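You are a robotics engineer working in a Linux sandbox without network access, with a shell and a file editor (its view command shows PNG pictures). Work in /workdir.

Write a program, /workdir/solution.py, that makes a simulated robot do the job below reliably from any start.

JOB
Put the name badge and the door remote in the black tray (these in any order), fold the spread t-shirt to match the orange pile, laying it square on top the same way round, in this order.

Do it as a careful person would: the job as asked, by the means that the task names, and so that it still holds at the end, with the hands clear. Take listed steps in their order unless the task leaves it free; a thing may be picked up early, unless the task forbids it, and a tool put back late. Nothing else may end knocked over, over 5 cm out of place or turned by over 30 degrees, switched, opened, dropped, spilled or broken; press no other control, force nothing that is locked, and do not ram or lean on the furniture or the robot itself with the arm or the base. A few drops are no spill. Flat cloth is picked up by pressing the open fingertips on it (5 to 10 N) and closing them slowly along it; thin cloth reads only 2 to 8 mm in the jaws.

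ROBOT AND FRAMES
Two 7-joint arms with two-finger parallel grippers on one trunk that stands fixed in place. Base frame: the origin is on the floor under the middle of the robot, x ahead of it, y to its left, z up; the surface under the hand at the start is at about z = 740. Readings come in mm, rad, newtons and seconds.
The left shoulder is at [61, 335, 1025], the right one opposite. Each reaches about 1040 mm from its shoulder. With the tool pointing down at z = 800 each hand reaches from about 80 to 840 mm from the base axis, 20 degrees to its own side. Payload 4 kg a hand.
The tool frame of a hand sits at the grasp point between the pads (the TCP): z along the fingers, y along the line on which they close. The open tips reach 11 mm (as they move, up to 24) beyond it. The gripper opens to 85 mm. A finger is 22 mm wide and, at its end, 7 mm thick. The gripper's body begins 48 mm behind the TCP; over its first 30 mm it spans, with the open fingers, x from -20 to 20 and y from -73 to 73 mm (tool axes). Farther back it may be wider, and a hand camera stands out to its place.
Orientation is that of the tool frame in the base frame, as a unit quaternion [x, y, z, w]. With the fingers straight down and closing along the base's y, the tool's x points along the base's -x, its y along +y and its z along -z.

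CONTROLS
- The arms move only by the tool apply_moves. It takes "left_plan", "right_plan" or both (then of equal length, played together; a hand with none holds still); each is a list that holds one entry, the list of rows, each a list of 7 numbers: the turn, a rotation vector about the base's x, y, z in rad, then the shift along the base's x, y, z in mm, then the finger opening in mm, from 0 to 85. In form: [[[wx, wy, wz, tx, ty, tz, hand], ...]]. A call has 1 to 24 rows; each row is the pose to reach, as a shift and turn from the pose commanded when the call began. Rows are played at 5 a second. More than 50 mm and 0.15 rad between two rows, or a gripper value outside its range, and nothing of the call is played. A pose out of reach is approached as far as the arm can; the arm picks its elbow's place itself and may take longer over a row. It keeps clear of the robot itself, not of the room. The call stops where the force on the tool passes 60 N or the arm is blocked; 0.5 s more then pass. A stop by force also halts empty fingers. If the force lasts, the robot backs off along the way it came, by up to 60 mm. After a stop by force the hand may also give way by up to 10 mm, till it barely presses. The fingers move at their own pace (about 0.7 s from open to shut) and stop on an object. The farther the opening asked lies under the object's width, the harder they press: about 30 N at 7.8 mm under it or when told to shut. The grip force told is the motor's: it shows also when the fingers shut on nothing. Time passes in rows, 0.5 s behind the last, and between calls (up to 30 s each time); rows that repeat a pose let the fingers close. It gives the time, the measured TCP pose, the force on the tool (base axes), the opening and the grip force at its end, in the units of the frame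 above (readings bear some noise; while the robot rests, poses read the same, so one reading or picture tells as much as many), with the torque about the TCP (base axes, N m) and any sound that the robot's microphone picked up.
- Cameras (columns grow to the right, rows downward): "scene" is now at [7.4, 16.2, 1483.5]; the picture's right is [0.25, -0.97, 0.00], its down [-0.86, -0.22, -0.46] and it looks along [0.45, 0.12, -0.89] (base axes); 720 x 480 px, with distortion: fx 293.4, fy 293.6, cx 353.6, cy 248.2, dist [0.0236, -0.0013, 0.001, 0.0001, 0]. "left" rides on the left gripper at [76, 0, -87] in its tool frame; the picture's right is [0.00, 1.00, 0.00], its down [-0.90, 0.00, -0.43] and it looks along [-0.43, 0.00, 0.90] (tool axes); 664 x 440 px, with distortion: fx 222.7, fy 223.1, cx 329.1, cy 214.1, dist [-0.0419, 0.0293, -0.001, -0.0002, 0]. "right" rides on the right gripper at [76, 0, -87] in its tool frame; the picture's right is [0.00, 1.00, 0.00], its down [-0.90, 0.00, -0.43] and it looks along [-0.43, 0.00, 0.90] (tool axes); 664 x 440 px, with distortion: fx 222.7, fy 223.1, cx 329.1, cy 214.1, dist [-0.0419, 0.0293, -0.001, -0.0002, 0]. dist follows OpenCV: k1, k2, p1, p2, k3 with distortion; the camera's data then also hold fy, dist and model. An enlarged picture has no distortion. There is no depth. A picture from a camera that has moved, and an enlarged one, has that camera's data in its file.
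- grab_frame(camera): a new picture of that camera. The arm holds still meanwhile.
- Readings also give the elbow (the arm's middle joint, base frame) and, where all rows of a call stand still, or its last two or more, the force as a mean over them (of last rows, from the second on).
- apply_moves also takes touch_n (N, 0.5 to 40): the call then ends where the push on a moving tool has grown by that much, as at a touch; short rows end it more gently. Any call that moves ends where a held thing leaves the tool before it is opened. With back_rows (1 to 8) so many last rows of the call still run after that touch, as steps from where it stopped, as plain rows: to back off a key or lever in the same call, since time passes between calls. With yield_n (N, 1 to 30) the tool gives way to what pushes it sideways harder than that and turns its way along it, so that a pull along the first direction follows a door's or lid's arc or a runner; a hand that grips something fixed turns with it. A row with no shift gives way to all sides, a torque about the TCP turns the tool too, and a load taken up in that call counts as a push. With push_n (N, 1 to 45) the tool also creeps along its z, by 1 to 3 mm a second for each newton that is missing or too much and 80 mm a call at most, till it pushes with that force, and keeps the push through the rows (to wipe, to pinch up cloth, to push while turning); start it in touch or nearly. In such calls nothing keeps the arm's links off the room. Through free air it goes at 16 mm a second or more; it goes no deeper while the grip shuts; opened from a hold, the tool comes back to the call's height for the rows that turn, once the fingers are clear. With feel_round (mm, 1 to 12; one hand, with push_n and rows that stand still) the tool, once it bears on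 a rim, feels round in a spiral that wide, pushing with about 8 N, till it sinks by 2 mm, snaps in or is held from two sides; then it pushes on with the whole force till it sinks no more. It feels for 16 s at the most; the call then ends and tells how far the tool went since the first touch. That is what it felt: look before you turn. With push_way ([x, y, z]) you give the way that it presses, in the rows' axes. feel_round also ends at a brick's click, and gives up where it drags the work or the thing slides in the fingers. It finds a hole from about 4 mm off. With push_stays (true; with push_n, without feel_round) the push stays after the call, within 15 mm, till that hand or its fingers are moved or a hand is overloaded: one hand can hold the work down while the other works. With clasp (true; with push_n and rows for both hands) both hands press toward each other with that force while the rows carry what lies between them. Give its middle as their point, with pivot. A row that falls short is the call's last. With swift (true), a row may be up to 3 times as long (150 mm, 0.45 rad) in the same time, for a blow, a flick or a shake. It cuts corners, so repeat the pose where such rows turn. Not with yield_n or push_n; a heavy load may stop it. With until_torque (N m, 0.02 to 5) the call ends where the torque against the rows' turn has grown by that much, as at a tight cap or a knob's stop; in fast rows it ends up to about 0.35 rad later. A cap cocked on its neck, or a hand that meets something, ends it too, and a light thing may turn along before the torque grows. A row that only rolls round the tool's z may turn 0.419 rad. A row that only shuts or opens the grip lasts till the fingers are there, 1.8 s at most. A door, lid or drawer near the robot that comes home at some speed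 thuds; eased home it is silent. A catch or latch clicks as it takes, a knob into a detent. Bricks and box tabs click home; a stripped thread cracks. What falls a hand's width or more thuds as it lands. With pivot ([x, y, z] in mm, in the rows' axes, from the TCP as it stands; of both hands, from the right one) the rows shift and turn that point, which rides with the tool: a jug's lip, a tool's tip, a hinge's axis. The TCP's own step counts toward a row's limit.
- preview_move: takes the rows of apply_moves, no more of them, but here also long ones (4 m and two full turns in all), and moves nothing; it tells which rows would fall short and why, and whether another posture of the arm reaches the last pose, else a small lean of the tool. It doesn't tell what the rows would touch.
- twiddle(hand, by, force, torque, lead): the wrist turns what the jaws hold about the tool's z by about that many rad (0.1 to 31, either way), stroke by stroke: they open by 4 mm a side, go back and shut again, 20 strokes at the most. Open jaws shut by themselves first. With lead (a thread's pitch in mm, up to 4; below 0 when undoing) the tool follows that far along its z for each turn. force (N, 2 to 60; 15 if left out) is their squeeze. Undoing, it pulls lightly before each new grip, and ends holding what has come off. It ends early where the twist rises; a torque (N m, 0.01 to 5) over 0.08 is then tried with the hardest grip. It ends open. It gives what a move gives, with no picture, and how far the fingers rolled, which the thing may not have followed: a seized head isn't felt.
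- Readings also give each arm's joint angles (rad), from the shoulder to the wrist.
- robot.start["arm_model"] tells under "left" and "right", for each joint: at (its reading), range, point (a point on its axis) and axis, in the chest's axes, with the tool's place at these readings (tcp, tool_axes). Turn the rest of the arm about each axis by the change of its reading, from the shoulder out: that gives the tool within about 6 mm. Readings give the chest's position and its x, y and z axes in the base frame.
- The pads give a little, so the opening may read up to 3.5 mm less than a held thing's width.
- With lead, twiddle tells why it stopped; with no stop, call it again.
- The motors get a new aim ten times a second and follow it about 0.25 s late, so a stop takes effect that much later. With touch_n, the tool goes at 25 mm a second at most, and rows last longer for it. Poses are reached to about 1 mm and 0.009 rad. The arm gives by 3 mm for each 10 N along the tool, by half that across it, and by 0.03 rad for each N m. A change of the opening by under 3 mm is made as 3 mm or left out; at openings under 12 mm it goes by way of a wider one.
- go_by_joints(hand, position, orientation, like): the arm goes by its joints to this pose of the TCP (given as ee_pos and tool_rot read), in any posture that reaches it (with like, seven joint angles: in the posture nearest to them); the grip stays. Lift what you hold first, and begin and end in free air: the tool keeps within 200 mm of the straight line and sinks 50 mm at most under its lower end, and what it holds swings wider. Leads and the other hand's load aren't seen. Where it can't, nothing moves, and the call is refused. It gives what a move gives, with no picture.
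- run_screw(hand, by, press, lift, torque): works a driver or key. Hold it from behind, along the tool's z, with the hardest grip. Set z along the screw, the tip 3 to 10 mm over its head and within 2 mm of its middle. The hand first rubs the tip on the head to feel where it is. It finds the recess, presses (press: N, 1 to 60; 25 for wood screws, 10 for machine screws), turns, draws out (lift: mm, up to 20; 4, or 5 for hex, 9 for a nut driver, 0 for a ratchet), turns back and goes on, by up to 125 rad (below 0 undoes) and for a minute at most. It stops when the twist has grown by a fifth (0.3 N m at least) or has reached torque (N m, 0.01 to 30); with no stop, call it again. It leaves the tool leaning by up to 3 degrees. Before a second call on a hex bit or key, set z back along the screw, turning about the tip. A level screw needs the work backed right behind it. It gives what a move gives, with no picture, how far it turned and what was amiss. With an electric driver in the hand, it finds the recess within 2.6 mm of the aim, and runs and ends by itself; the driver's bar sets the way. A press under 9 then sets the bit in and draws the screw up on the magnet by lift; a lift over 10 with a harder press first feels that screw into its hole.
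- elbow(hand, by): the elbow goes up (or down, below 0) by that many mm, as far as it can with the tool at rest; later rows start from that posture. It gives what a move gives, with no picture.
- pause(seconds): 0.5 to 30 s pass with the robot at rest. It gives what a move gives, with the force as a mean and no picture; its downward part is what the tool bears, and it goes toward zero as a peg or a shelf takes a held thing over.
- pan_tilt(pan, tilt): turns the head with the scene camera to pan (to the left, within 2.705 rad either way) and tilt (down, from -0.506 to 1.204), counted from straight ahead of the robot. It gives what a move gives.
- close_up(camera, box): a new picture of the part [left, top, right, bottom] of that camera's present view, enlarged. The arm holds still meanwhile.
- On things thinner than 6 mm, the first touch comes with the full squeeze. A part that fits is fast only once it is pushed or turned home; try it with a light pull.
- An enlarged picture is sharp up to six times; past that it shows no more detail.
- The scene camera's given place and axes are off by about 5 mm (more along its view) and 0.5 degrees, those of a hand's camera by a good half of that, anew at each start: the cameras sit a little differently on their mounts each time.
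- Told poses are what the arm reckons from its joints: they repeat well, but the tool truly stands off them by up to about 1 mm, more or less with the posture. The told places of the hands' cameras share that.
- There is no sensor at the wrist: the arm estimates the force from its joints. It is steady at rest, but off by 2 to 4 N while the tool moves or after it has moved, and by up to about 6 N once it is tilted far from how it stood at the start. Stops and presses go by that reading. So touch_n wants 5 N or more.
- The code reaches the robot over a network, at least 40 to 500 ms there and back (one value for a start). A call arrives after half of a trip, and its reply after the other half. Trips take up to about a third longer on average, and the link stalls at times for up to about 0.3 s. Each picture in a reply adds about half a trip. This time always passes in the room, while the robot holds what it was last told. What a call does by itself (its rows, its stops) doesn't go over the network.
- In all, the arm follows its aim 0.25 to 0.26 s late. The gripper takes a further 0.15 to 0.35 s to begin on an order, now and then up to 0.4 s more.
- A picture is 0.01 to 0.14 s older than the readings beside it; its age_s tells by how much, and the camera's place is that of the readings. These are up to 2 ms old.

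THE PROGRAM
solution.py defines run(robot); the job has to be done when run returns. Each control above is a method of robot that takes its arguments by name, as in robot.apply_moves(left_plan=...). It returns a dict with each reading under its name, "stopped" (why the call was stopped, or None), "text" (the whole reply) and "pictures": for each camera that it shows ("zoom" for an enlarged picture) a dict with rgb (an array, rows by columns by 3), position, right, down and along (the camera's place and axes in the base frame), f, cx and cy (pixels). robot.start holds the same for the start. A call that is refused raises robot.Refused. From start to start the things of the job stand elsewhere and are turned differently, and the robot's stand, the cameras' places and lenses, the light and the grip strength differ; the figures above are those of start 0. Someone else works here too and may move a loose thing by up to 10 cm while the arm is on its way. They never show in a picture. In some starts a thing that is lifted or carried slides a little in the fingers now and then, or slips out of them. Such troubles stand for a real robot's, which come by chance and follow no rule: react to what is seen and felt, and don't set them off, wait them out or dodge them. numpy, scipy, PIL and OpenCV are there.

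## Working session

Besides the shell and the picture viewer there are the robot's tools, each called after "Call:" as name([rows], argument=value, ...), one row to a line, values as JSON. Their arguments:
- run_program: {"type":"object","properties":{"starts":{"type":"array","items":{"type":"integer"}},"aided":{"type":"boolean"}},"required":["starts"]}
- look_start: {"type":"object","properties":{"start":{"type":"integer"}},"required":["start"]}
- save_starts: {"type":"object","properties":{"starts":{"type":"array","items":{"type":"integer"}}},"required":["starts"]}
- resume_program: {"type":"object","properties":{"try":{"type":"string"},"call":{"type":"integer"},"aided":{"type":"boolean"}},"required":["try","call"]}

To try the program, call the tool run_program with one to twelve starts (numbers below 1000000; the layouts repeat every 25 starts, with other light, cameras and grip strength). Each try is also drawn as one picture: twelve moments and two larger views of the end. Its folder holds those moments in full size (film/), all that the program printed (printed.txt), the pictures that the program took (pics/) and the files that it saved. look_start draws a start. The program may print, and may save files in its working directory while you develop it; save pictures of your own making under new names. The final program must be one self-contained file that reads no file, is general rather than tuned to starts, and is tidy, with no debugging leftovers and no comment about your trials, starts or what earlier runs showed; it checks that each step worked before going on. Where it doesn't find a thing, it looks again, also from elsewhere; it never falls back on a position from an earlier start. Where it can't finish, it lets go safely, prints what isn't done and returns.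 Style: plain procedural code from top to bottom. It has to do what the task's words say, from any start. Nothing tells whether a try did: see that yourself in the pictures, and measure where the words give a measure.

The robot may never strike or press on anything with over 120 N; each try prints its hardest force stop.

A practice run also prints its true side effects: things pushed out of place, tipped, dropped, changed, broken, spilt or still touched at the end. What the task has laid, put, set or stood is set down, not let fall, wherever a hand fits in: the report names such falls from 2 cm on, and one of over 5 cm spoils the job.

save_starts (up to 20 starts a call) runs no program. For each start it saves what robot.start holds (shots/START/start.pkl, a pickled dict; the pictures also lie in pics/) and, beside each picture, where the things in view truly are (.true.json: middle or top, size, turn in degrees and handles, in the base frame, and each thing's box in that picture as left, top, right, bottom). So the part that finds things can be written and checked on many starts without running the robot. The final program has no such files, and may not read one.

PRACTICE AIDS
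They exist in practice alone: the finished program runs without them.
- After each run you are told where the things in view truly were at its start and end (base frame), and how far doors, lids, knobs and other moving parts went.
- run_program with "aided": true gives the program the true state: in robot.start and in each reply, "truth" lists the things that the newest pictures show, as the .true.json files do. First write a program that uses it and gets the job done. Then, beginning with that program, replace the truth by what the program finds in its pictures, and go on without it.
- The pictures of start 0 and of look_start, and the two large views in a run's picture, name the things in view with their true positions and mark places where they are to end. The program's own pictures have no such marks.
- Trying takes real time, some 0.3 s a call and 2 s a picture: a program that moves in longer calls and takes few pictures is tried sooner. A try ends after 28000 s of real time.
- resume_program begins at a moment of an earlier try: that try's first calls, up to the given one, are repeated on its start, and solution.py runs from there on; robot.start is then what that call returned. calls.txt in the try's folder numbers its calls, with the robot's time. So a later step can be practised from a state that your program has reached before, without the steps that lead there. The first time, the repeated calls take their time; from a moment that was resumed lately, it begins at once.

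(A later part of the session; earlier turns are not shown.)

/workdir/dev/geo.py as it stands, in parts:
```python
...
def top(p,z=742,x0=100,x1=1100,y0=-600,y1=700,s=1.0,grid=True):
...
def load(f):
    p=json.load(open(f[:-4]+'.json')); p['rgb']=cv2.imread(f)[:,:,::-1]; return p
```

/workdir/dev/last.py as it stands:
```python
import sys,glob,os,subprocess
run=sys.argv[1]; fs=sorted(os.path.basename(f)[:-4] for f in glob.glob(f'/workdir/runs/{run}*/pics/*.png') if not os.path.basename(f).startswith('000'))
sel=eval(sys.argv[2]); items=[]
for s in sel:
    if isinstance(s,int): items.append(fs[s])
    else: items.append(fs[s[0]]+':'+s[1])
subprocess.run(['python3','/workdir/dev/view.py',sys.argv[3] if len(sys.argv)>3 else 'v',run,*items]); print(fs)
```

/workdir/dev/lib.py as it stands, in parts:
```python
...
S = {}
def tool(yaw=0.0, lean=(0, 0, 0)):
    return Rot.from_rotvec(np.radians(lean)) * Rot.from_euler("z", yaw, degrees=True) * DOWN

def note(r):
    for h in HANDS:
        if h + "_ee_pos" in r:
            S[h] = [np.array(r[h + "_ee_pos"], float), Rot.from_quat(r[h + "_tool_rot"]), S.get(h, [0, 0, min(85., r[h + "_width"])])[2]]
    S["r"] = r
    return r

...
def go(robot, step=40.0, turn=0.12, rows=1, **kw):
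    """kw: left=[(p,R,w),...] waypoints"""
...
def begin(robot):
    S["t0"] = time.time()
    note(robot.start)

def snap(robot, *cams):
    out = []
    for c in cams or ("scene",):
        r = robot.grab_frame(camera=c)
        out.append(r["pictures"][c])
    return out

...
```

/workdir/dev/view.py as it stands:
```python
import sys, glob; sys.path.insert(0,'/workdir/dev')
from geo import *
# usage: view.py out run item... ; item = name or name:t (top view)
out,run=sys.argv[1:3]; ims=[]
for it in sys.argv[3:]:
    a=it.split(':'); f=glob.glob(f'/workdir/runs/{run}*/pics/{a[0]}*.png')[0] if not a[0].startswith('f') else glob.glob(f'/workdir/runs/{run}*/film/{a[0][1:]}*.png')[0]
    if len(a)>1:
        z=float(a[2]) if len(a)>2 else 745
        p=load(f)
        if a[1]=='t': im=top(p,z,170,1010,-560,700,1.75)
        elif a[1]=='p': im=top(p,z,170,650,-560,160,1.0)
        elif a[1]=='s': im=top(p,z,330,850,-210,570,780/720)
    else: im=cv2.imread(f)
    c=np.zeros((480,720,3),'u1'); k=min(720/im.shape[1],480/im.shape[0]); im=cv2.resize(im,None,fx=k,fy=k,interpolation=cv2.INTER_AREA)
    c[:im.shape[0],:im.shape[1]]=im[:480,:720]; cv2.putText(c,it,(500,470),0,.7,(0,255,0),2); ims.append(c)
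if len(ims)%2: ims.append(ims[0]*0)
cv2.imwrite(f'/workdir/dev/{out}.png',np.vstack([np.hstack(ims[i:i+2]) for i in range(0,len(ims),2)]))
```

View /workdir/dev/v.png

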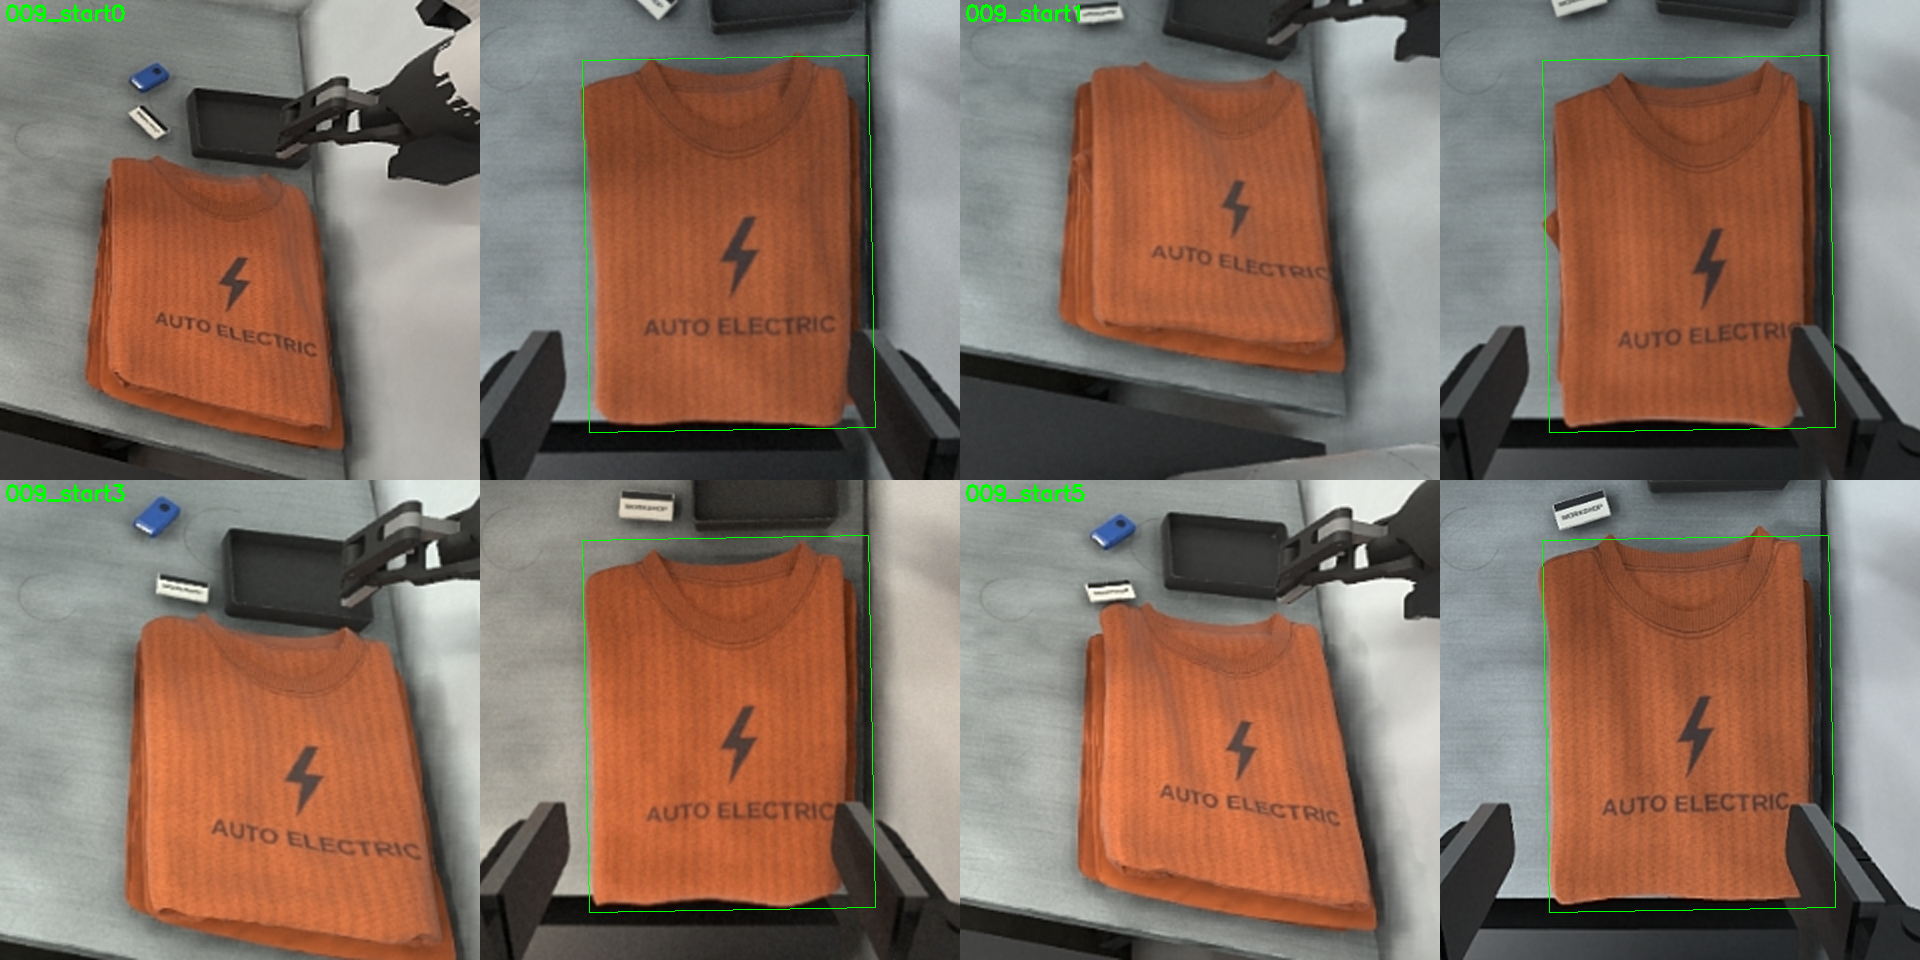

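```bash
cd /workdir; python3 dev/last.py 009_start0 "[0,(1,'t'),2,3,4,5]" a; python3 dev/last.py 009_start0 "[6,7,8,9,10,11]" b;  python3 -c "
import cv2,numpy as np
a,b=cv2.imread('dev/a.png'),cv2.imread('dev/b.png')
cv2.imwrite('dev/v.png',cv2.resize(np.hstack([a,b]),None,fx=.68,fy=.68,interpolation=cv2.INTER_AREA))
import sys,glob; sys.path.insert(0,'dev')
from geo import *
ims=[]
for s in (0,1,3,5):
    f=sorted(glob.glob(f'runs/009_start{s}/pics/*_scene.png'))[2]; ims.append(top(load(f),745,250,930,-170,300,1.0))
cv2.imwrite('dev/w.png',np.hstack(ims))"
```

```text
['009_scene', '017_scene', '019_left', '020_right', '026_scene', '028_scene', '030_scene', '032_scene', '034_scene', '036_scene', '037_left', '038_right', '043_scene', '044_right']
['009_scene', '017_scene', '019_left', '020_right', '026_scene', '028_scene', '030_scene', '032_scene', '034_scene', '036_scene', '037_left', '038_right', '043_scene', '044_right']
```

View /workdir/dev/v.png

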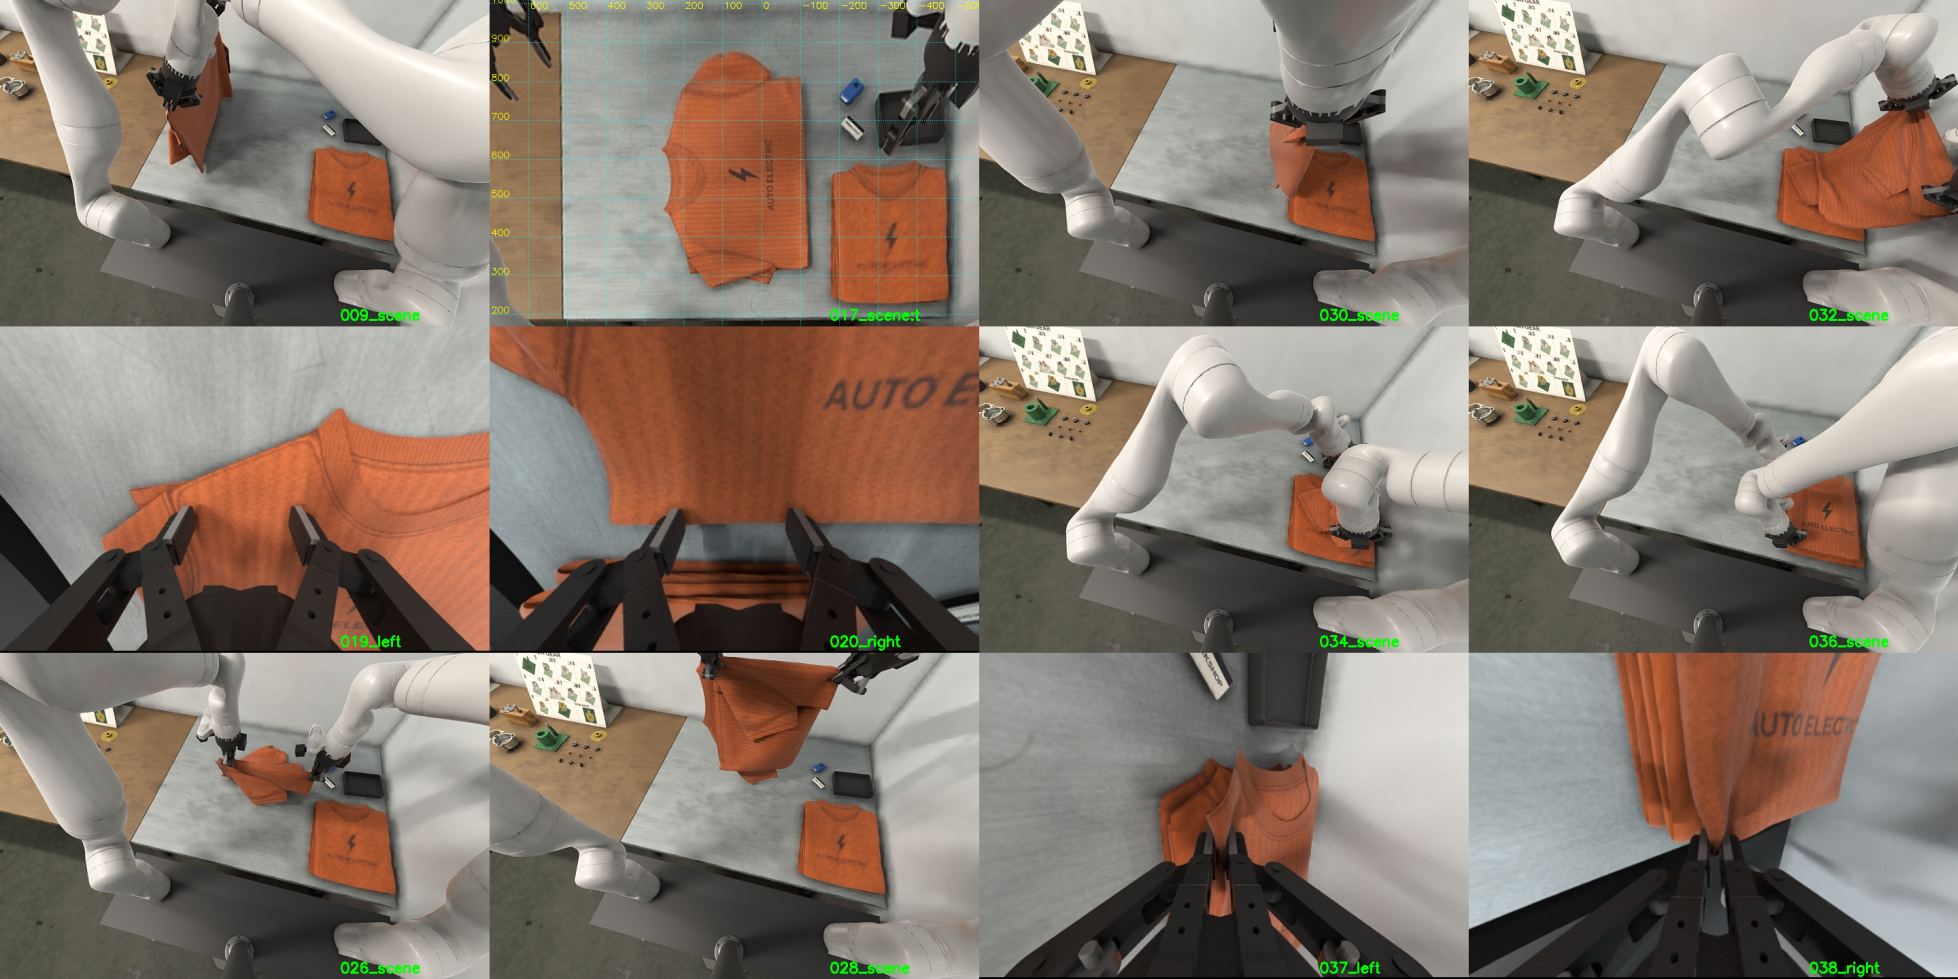

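View /workdir/dev/w.png

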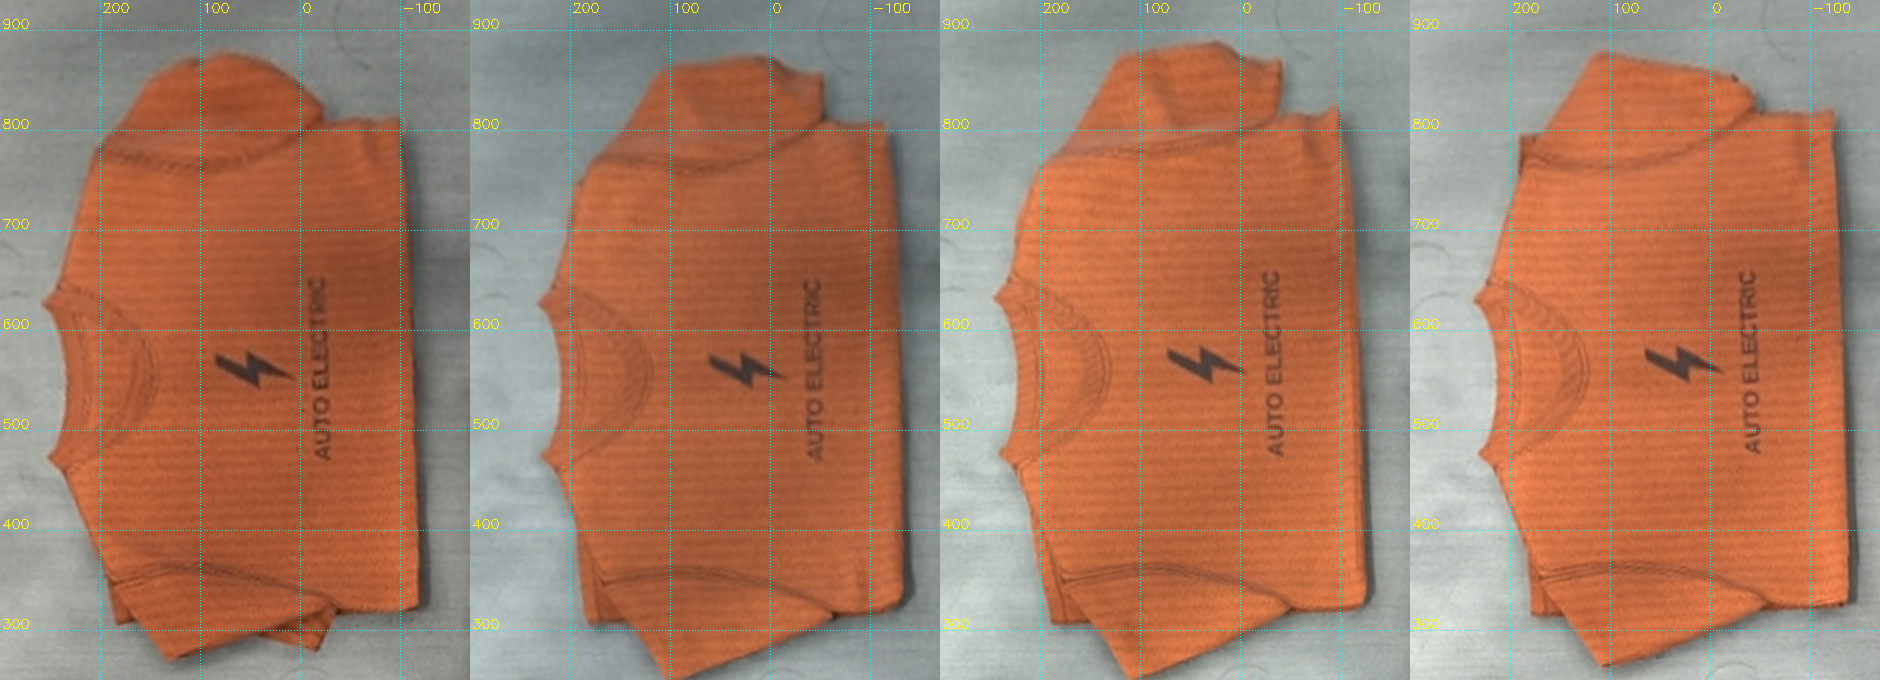

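View /workdir/runs/009_start0/film.png

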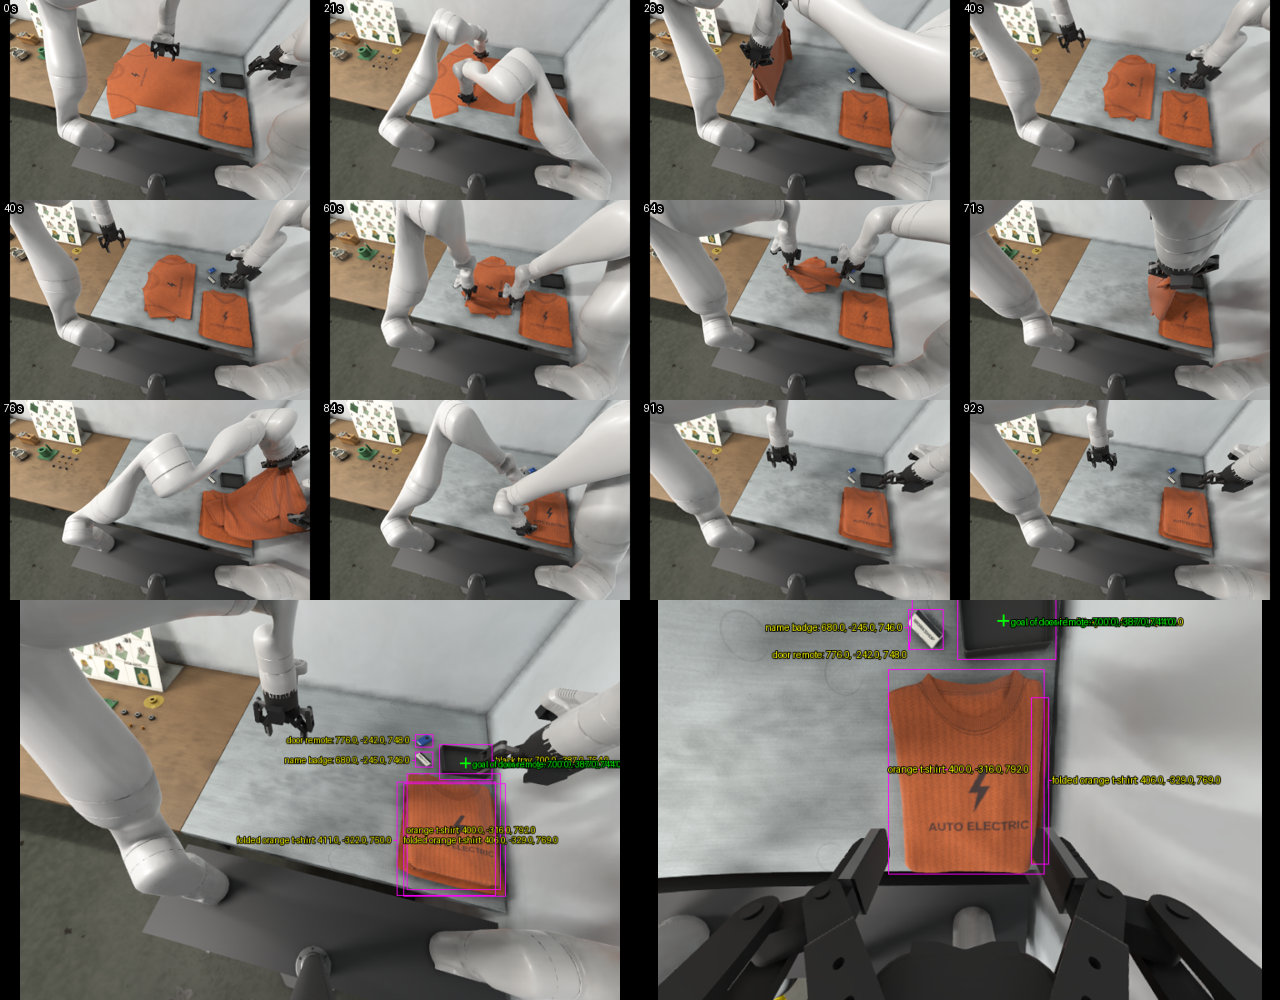

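```bash
cd /workdir; ls runs/009_start0 runs/009_start0/film; cat runs/009_start0/calls.txt | cut -c1-110; cat shots/0/pics/000_scene.true.json | python3 -c "
import json,sys
for t in json.load(sys.stdin): print(t)" | cut -c1-600; python3 -c "
import pickle
d=pickle.load(open('shots/0/start.pkl','rb')); print(d.keys()); print({k:v for k,v in d['pictures']['left'].items() if k!='rgb'})"
```

```text
runs/009_start0:
calls.txt
film
film.png
pics
printed.txt
solution.py

runs/009_start0/film:
00_0s.png
01_21s.png
02_26s.png
03_40s.png
04_40s.png
05_60s.png
06_64s.png
07_71s.png
08_76s.png
09_84s.png
10_91s.png
11_92s.png
1 3.7 s apply_moves
2 7.1 s apply_moves
3 10.1 s apply_moves
4 11.6 s apply_moves
5 21.2 s apply_moves
6 25.5 s apply_moves
7 25.8 s grab_frame
8 31.6 s apply_moves
9 32.8 s apply_moves
10 34.3 s apply_moves
11 36.1 s apply_moves
12 39.6 s apply_moves
13 39.9 s grab_frame
14 42.8 s apply_moves
15 43.1 s grab_frame
16 43.6 s grab_frame
17 45.4 s apply_moves
18 60.4 s apply_moves
19 63.2 s apply_moves
20 63.5 s grab_frame
21 66.5 s apply_moves
22 66.9 s grab_frame
23 70.8 s apply_moves
24 71.1 s grab_frame
25 76.0 s apply_moves
26 76.3 s grab_frame
27 80.5 s apply_moves
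28 80.8 s grab_frame
29 83.8 s apply_moves
30 84.0 s grab_frame
31 84.5 s grab_frame
32 84.9 s grab_frame
33 86.7 s apply_moves
34 88.1 s apply_moves
35 90.7 s apply_moves
36 91.1 s grab_frame
37 91.5 s grab_frame
time_s
things
dict_keys(['stopped', 'text', 'clock', 'left_ee_pos', 'left_tool_rot', 'left_ft_force', 'left_wrist_torque', 'left_width', 'left_grip_force', 'left_joint angles', 'left_elbow', 'right_ee_pos', 'right_tool_rot', 'right_ft_force', 'right_wrist_torque', 'right_width', 'right_grip_force', 'right_joint angles', 'right_elbow', 'chest position', 'chest axes', 'head pan, tilt', 'pictures', 'arm_model'])
{'position': array([ 457.3,  104.5, 1096.6]), 'right': array([-0.0031,  1.    ,  0.001 ]), 'down': array([0.9025, 0.0022, 0.4305]), 'along': array([ 0.4305,  0.0022, -0.9025]), 'f': 222.7, 'cx': 329.1, 'cy': 214.1, 'fy': 223.1, 'dist': array([-0.0419,  0.0293, -0.001 , -0.0002,  0.    ]), 'model': 'radial', 'age_s': 0.031}
```

```bash
cd /workdir; cat > dev/e8.py <<'E'
def run(robot):
    begin(robot)
    for h, y, s in (("left", 200, 1), ("right", -300, -1)):
        R = tool(180, (0, -12, 0))
        note(robot.go_by_joints(hand=h, position=[410, y, 1070], orientation=R.as_quat().tolist(), like=[0.35, 0.1, 0, 1.8, 0, 1.1, 0]))
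    print(S["r"]["stopped"], S["r"]["left_elbow"], S["r"]["right_elbow"], S["r"]["right_joint angles"])
    snap(robot, "left", "right")
    go(robot, step=45, left=((620, 200, 1070), tool(180, (0, -20, 0)), 85), right=((640, -300, 1000), tool(180, (0, -15, 0)), 85))
    snap(robot, "left", "right")
    go(robot, step=45, right=((700, -240, 880), tool(180, (0, -10, 0)), 85))
    snap(robot, "right")
E
cat dev/lib.py dev/e8.py > solution.py
```

```text
(no output)
```

Call:
run_program(starts=[102,206,307,410,513,616,722,824], aided=true)

```text
start 102: the program ran to its end; ended at 25 s after 9 calls; force stops 0; side effects: none; picture: runs/010_start102/film.png
truly, at the start (base frame, mm): name badge middle [663.0, -201.0, 746.0], turned -109.0 degrees; black tray top [752.0, -373.0, 744.0], turned -96.0 degrees; door remote middle [758.0, -198.0, 748.0], turned -86.0 degrees; orange t-shirt middle [592.0, 205.0, 742.0], its own corners (two of the hem, then the upper outer ends) [[353.0, -169.0, 742.0], [850.0, -156.0, 742.0], [949.0, 397.0, 741.0], [225.0, 378.0, 741.0]], the middle of its top edge [583.0, 518.0, 742.0], 100% lying open; folded orange t-shirt middle [406.0, -329.0, 769.0], turned -89.0 degrees; folded orange t-shirt middle [411.0, -323.0, 750.0], turned -91.0 degrees
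truly, at the end (base frame, mm): name badge middle [663.0, -201.0, 746.0], turned -109.0 degrees; black tray top [752.0, -373.0, 744.0], turned -96.0 degrees; door remote middle [758.0, -198.0, 748.0], turned -86.0 degrees; orange t-shirt middle [592.0, 205.0, 742.0], its own corners (two of the hem, then the upper outer ends) [[353.0, -169.0, 742.0], [850.0, -156.0, 742.0], [949.0, 397.0, 741.0], [225.0, 378.0, 741.0]], the middle of its top edge [583.0, 518.0, 742.0], 100% lying open; black tray middle [752.0, -373.0, 754.0], turned -96.0 degrees; folded orange t-shirt middle [406.0, -329.0, 769.0], turned -89.0 degrees; folded orange t-shirt middle [411.0, -323.0, 750.0], turned -91.0 degrees
None [69.0, 330.1, 1446.1] [42.8, -338.1, 1445.1] [0.161, -0.044, 0.059, 1.847, 0.024, 1.134, -0.108]

start 206: the program ran to its end; ended at 23 s after 9 calls; force stops 0; side effects: none; picture: runs/010_start206/film.png
truly, at the start (base frame, mm): name badge middle [658.0, -201.0, 746.0], turned -114.0 degrees; black tray top [689.0, -376.0, 744.0], turned -85.0 degrees; door remote middle [732.0, -220.0, 748.0], turned -68.0 degrees; orange t-shirt middle [592.0, 205.0, 742.0], its own corners (two of the hem, then the upper outer ends) [[353.0, -168.0, 742.0], [850.0, -155.0, 742.0], [949.0, 397.0, 741.0], [225.0, 378.0, 741.0]], the middle of its top edge [583.0, 519.0, 742.0], 100% lying open; folded orange t-shirt middle [406.0, -329.0, 769.0], turned -89.0 degrees; folded orange t-shirt middle [411.0, -322.0, 750.0], turned -91.0 degrees; black tray middle [689.0, -376.0, 754.0], turned -85.0 degrees
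truly, at the end (base frame, mm): name badge middle [658.0, -201.0, 746.0], turned -114.0 degrees; black tray top [689.0, -376.0, 744.0], turned -85.0 degrees; door remote middle [732.0, -220.0, 748.0], turned -68.0 degrees; orange t-shirt middle [592.0, 205.0, 742.0], its own corners (two of the hem, then the upper outer ends) [[353.0, -168.0, 742.0], [850.0, -155.0, 742.0], [949.0, 397.0, 741.0], [225.0, 378.0, 741.0]], the middle of its top edge [583.0, 519.0, 742.0], 100% lying open; black tray middle [689.0, -376.0, 754.0], turned -85.0 degrees; folded orange t-shirt middle [406.0, -329.0, 769.0], turned -89.0 degrees; folded orange t-shirt middle [411.0, -322.0, 750.0], turned -91.0 degrees
None [70.0, 331.0, 1444.9] [40.9, -339.0, 1445.1] [0.197, -0.049, 0.091, 1.854, 0.031, 1.126, -0.112]

start 307: the program ran to its end; ended at 23 s after 9 calls; force stops 0; side effects: none; picture: runs/010_start307/film.png
truly, at the start (base frame, mm): name badge middle [660.0, -239.0, 746.0], turned -118.0 degrees; black tray top [709.0, -385.0, 744.0], turned -82.0 degrees; door remote middle [763.0, -234.0, 748.0], turned -61.0 degrees; orange t-shirt middle [592.0, 205.0, 742.0], its own corners (two of the hem, then the upper outer ends) [[353.0, -169.0, 742.0], [850.0, -156.0, 742.0], [949.0, 397.0, 741.0], [225.0, 378.0, 741.0]], the middle of its top edge [583.0, 518.0, 742.0], 100% lying open; folded orange t-shirt middle [406.0, -329.0, 769.0], turned -89.0 degrees; folded orange t-shirt middle [411.0, -323.0, 750.0], turned -91.0 degrees; black tray middle [709.0, -385.0, 754.0], turned -82.0 degrees
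truly, at the end (base frame, mm): name badge middle [660.0, -239.0, 746.0], turned -118.0 degrees; black tray top [709.0, -385.0, 744.0], turned -82.0 degrees; door remote middle [763.0, -234.0, 748.0], turned -61.0 degrees; orange t-shirt middle [592.0, 205.0, 742.0], its own corners (two of the hem, then the upper outer ends) [[353.0, -169.0, 742.0], [850.0, -156.0, 742.0], [949.0, 397.0, 741.0], [225.0, 378.0, 741.0]], the middle of its top edge [583.0, 518.0, 742.0], 100% lying open; black tray middle [709.0, -385.0, 754.0], turned -82.0 degrees; folded orange t-shirt middle [406.0, -329.0, 769.0], turned -89.0 degrees; folded orange t-shirt middle [411.0, -323.0, 750.0], turned -91.0 degrees
None [68.0, 331.0, 1445.9] [42.9, -339.1, 1445.0] [0.194, -0.045, 0.089, 1.848, 0.028, 1.133, -0.117]

start 410: the program ran to its end; ended at 22 s after 9 calls; force stops 0; side effects: none; picture: runs/010_start410/film.png
truly, at the start (base frame, mm): name badge middle [664.0, -222.0, 746.0], turned -93.0 degrees; black tray top [746.0, -374.0, 744.0], turned -96.0 degrees; door remote middle [769.0, -231.0, 748.0], turned -57.0 degrees; orange t-shirt middle [592.0, 205.0, 742.0], its own corners (two of the hem, then the upper outer ends) [[353.0, -168.0, 742.0], [850.0, -155.0, 742.0], [949.0, 397.0, 741.0], [225.0, 378.0, 741.0]], the middle of its top edge [583.0, 519.0, 742.0], 100% lying open; folded orange t-shirt middle [406.0, -329.0, 769.0], turned -89.0 degrees; folded orange t-shirt middle [411.0, -322.0, 750.0], turned -91.0 degrees; black tray middle [746.0, -374.0, 754.0], turned -96.0 degrees
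truly, at the end (base frame, mm): name badge middle [664.0, -222.0, 746.0], turned -93.0 degrees; black tray top [746.0, -374.0, 744.0], turned -96.0 degrees; door remote middle [769.0, -231.0, 748.0], turned -57.0 degrees; orange t-shirt middle [592.0, 205.0, 742.0], its own corners (two of the hem, then the upper outer ends) [[353.0, -168.0, 742.0], [850.0, -155.0, 742.0], [949.0, 397.0, 741.0], [225.0, 378.0, 741.0]], the middle of its top edge [583.0, 519.0, 742.0], 100% lying open; black tray middle [746.0, -374.0, 754.0], turned -96.0 degrees; folded orange t-shirt middle [406.0, -329.0, 769.0], turned -89.0 degrees; folded orange t-shirt middle [411.0, -322.0, 750.0], turned -91.0 degrees
None [69.1, 331.0, 1445.0] [42.1, -340.0, 1445.0] [0.241, -0.049, 0.138, 1.852, 0.026, 1.129, -0.113]

start 513: the program ran to its end; ended at 24 s after 9 calls; force stops 0; side effects: none; picture: runs/010_start513/film.png
truly, at the start (base frame, mm): name badge middle [647.0, -209.0, 746.0], turned -119.0 degrees; black tray top [763.0, -373.0, 744.0], turned -84.0 degrees; door remote middle [713.0, -219.0, 748.0], turned -96.0 degrees; orange t-shirt middle [592.0, 205.0, 742.0], its own corners (two of the hem, then the upper outer ends) [[353.0, -169.0, 742.0], [850.0, -156.0, 742.0], [949.0, 397.0, 741.0], [225.0, 378.0, 741.0]], the middle of its top edge [583.0, 518.0, 742.0], 100% lying open; folded orange t-shirt middle [406.0, -329.0, 769.0], turned -89.0 degrees; folded orange t-shirt middle [411.0, -323.0, 750.0], turned -91.0 degrees; black tray middle [763.0, -373.0, 754.0], turned -84.0 degrees
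truly, at the end (base frame, mm): name badge middle [647.0, -209.0, 746.0], turned -119.0 degrees; black tray top [763.0, -373.0, 744.0], turned -84.0 degrees; door remote middle [713.0, -219.0, 748.0], turned -96.0 degrees; orange t-shirt middle [592.0, 205.0, 742.0], its own corners (two of the hem, then the upper outer ends) [[353.0, -169.0, 742.0], [850.0, -156.0, 742.0], [949.0, 397.0, 741.0], [225.0, 378.0, 741.0]], the middle of its top edge [583.0, 518.0, 742.0], 100% lying open; black tray middle [763.0, -373.0, 754.0], turned -84.0 degrees; folded orange t-shirt middle [406.0, -329.0, 769.0], turned -89.0 degrees; folded orange t-shirt middle [411.0, -323.0, 750.0], turned -91.0 degrees
None [69.2, 331.1, 1445.1] [43.1, -342.9, 1445.0] [0.382, -0.052, 0.271, 1.854, 0.038, 1.131, -0.122]

start 616: the program ran to its end; ended at 23 s after 9 calls; force stops 0; side effects: none; picture: runs/010_start616/film.png
truly, at the start (base frame, mm): name badge middle [646.0, -245.0, 746.0], turned -113.0 degrees; black tray top [682.0, -380.0, 744.0], turned -90.0 degrees; door remote middle [773.0, -203.0, 748.0], turned -84.0 degrees; orange t-shirt middle [592.0, 205.0, 742.0], its own corners (two of the hem, then the upper outer ends) [[353.0, -169.0, 742.0], [850.0, -156.0, 742.0], [949.0, 397.0, 741.0], [225.0, 378.0, 741.0]], the middle of its top edge [583.0, 518.0, 742.0], 100% lying open; folded orange t-shirt middle [406.0, -329.0, 769.0], turned -89.0 degrees; folded orange t-shirt middle [411.0, -323.0, 750.0], turned -91.0 degrees; black tray middle [682.0, -380.0, 754.0], turned -90.0 degrees
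truly, at the end (base frame, mm): name badge middle [646.0, -245.0, 746.0], turned -113.0 degrees; black tray top [682.0, -380.0, 744.0], turned -90.0 degrees; door remote middle [773.0, -203.0, 748.0], turned -84.0 degrees; orange t-shirt middle [592.0, 205.0, 742.0], its own corners (two of the hem, then the upper outer ends) [[353.0, -169.0, 742.0], [850.0, -156.0, 742.0], [949.0, 397.0, 741.0], [225.0, 378.0, 741.0]], the middle of its top edge [583.0, 518.0, 742.0], 100% lying open; black tray middle [682.0, -380.0, 754.0], turned -90.0 degrees; folded orange t-shirt middle [406.0, -329.0, 769.0], turned -89.0 degrees; folded orange t-shirt middle [411.0, -323.0, 750.0], turned -91.0 degrees
None [69.1, 331.1, 1446.0] [43.3, -339.0, 1445.0] [0.197, -0.045, 0.093, 1.848, 0.03, 1.134, -0.119]

start 722: the program ran to its end; ended at 24 s after 9 calls; force stops 0; side effects: none; picture: runs/010_start722/film.png
truly, at the start (base frame, mm): name badge middle [652.0, -208.0, 746.0], turned -99.0 degrees; black tray top [700.0, -385.0, 744.0], turned -96.0 degrees; door remote middle [724.0, -200.0, 748.0], turned -56.0 degrees; orange t-shirt middle [592.0, 205.0, 742.0], its own corners (two of the hem, then the upper outer ends) [[353.0, -168.0, 742.0], [850.0, -155.0, 742.0], [949.0, 397.0, 741.0], [225.0, 378.0, 741.0]], the middle of its top edge [583.0, 519.0, 742.0], 100% lying open; folded orange t-shirt middle [406.0, -329.0, 769.0], turned -89.0 degrees; folded orange t-shirt middle [411.0, -322.0, 750.0], turned -91.0 degrees; black tray middle [700.0, -385.0, 754.0], turned -96.0 degrees
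truly, at the end (base frame, mm): name badge middle [652.0, -208.0, 746.0], turned -99.0 degrees; black tray top [700.0, -385.0, 744.0], turned -96.0 degrees; door remote middle [724.0, -200.0, 748.0], turned -56.0 degrees; orange t-shirt middle [592.0, 205.0, 742.0], its own corners (two of the hem, then the upper outer ends) [[353.0, -168.0, 742.0], [850.0, -155.0, 742.0], [949.0, 397.0, 741.0], [225.0, 378.0, 741.0]], the middle of its top edge [583.0, 519.0, 742.0], 100% lying open; black tray middle [700.0, -385.0, 754.0], turned -96.0 degrees; folded orange t-shirt middle [406.0, -329.0, 769.0], turned -89.0 degrees; folded orange t-shirt middle [411.0, -322.0, 750.0], turned -91.0 degrees
None [69.0, 330.0, 1444.9] [41.1, -339.1, 1444.7] [0.199, -0.051, 0.098, 1.854, 0.026, 1.127, -0.11]

start 824: the program ran to its end; ended at 25 s after 9 calls; force stops 0; side effects: none; picture: runs/010_start824/film.png
truly, at the start (base frame, mm): name badge middle [678.0, -234.0, 746.0], turned -101.0 degrees; black tray top [699.0, -370.0, 744.0], turned -94.0 degrees; door remote middle [778.0, -202.0, 748.0], turned -56.0 degrees; orange t-shirt middle [592.0, 205.0, 742.0], its own corners (two of the hem, then the upper outer ends) [[353.0, -169.0, 742.0], [850.0, -156.0, 742.0], [949.0, 397.0, 741.0], [225.0, 378.0, 741.0]], the middle of its top edge [583.0, 518.0, 742.0], 100% lying open; folded orange t-shirt middle [406.0, -329.0, 769.0], turned -89.0 degrees; folded orange t-shirt middle [411.0, -323.0, 750.0], turned -91.0 degrees; black tray middle [699.0, -370.0, 754.0], turned -94.0 degrees
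truly, at the end (base frame, mm): name badge middle [678.0, -234.0, 746.0], turned -101.0 degrees; black tray top [699.0, -370.0, 744.0], turned -94.0 degrees; door remote middle [778.0, -202.0, 748.0], turned -56.0 degrees; orange t-shirt middle [592.0, 205.0, 742.0], its own corners (two of the hem, then the upper outer ends) [[353.0, -169.0, 742.0], [850.0, -156.0, 742.0], [949.0, 397.0, 741.0], [225.0, 378.0, 741.0]], the middle of its top edge [583.0, 518.0, 742.0], 100% lying open; black tray middle [699.0, -370.0, 754.0], turned -94.0 degrees; folded orange t-shirt middle [406.0, -329.0, 769.0], turned -89.0 degrees; folded orange t-shirt middle [411.0, -323.0, 750.0], turned -91.0 degrees
None [69.9, 331.1, 1445.0] [43.2, -339.1, 1445.2] [0.204, -0.047, 0.096, 1.85, 0.035, 1.129, -0.119]
```

```bash
cd /workdir; ls runs/010_start102/pics; python3 - <<'E'
import cv2,glob,numpy as np
rows=[]
for d in sorted(glob.glob('runs/010*')):
    fs=[f for f in sorted(glob.glob(d+'/pics/*.png')) if '000_' not in f]
    rows.append(np.hstack([cv2.resize(cv2.imread(f),None,fx=.56,fy=.56,interpolation=cv2.INTER_AREA) for f in fs]))
cv2.imwrite('dev/v.png',np.vstack(rows))
E
```

```text
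000_left.json
000_left.png
000_right.json
000_right.png
000_scene.json
000_scene.png
005_left.json
005_left.png
006_right.json
006_right.png
008_left.json
008_left.png
009_right.json
009_right.png
012_right.json
012_right.png
```

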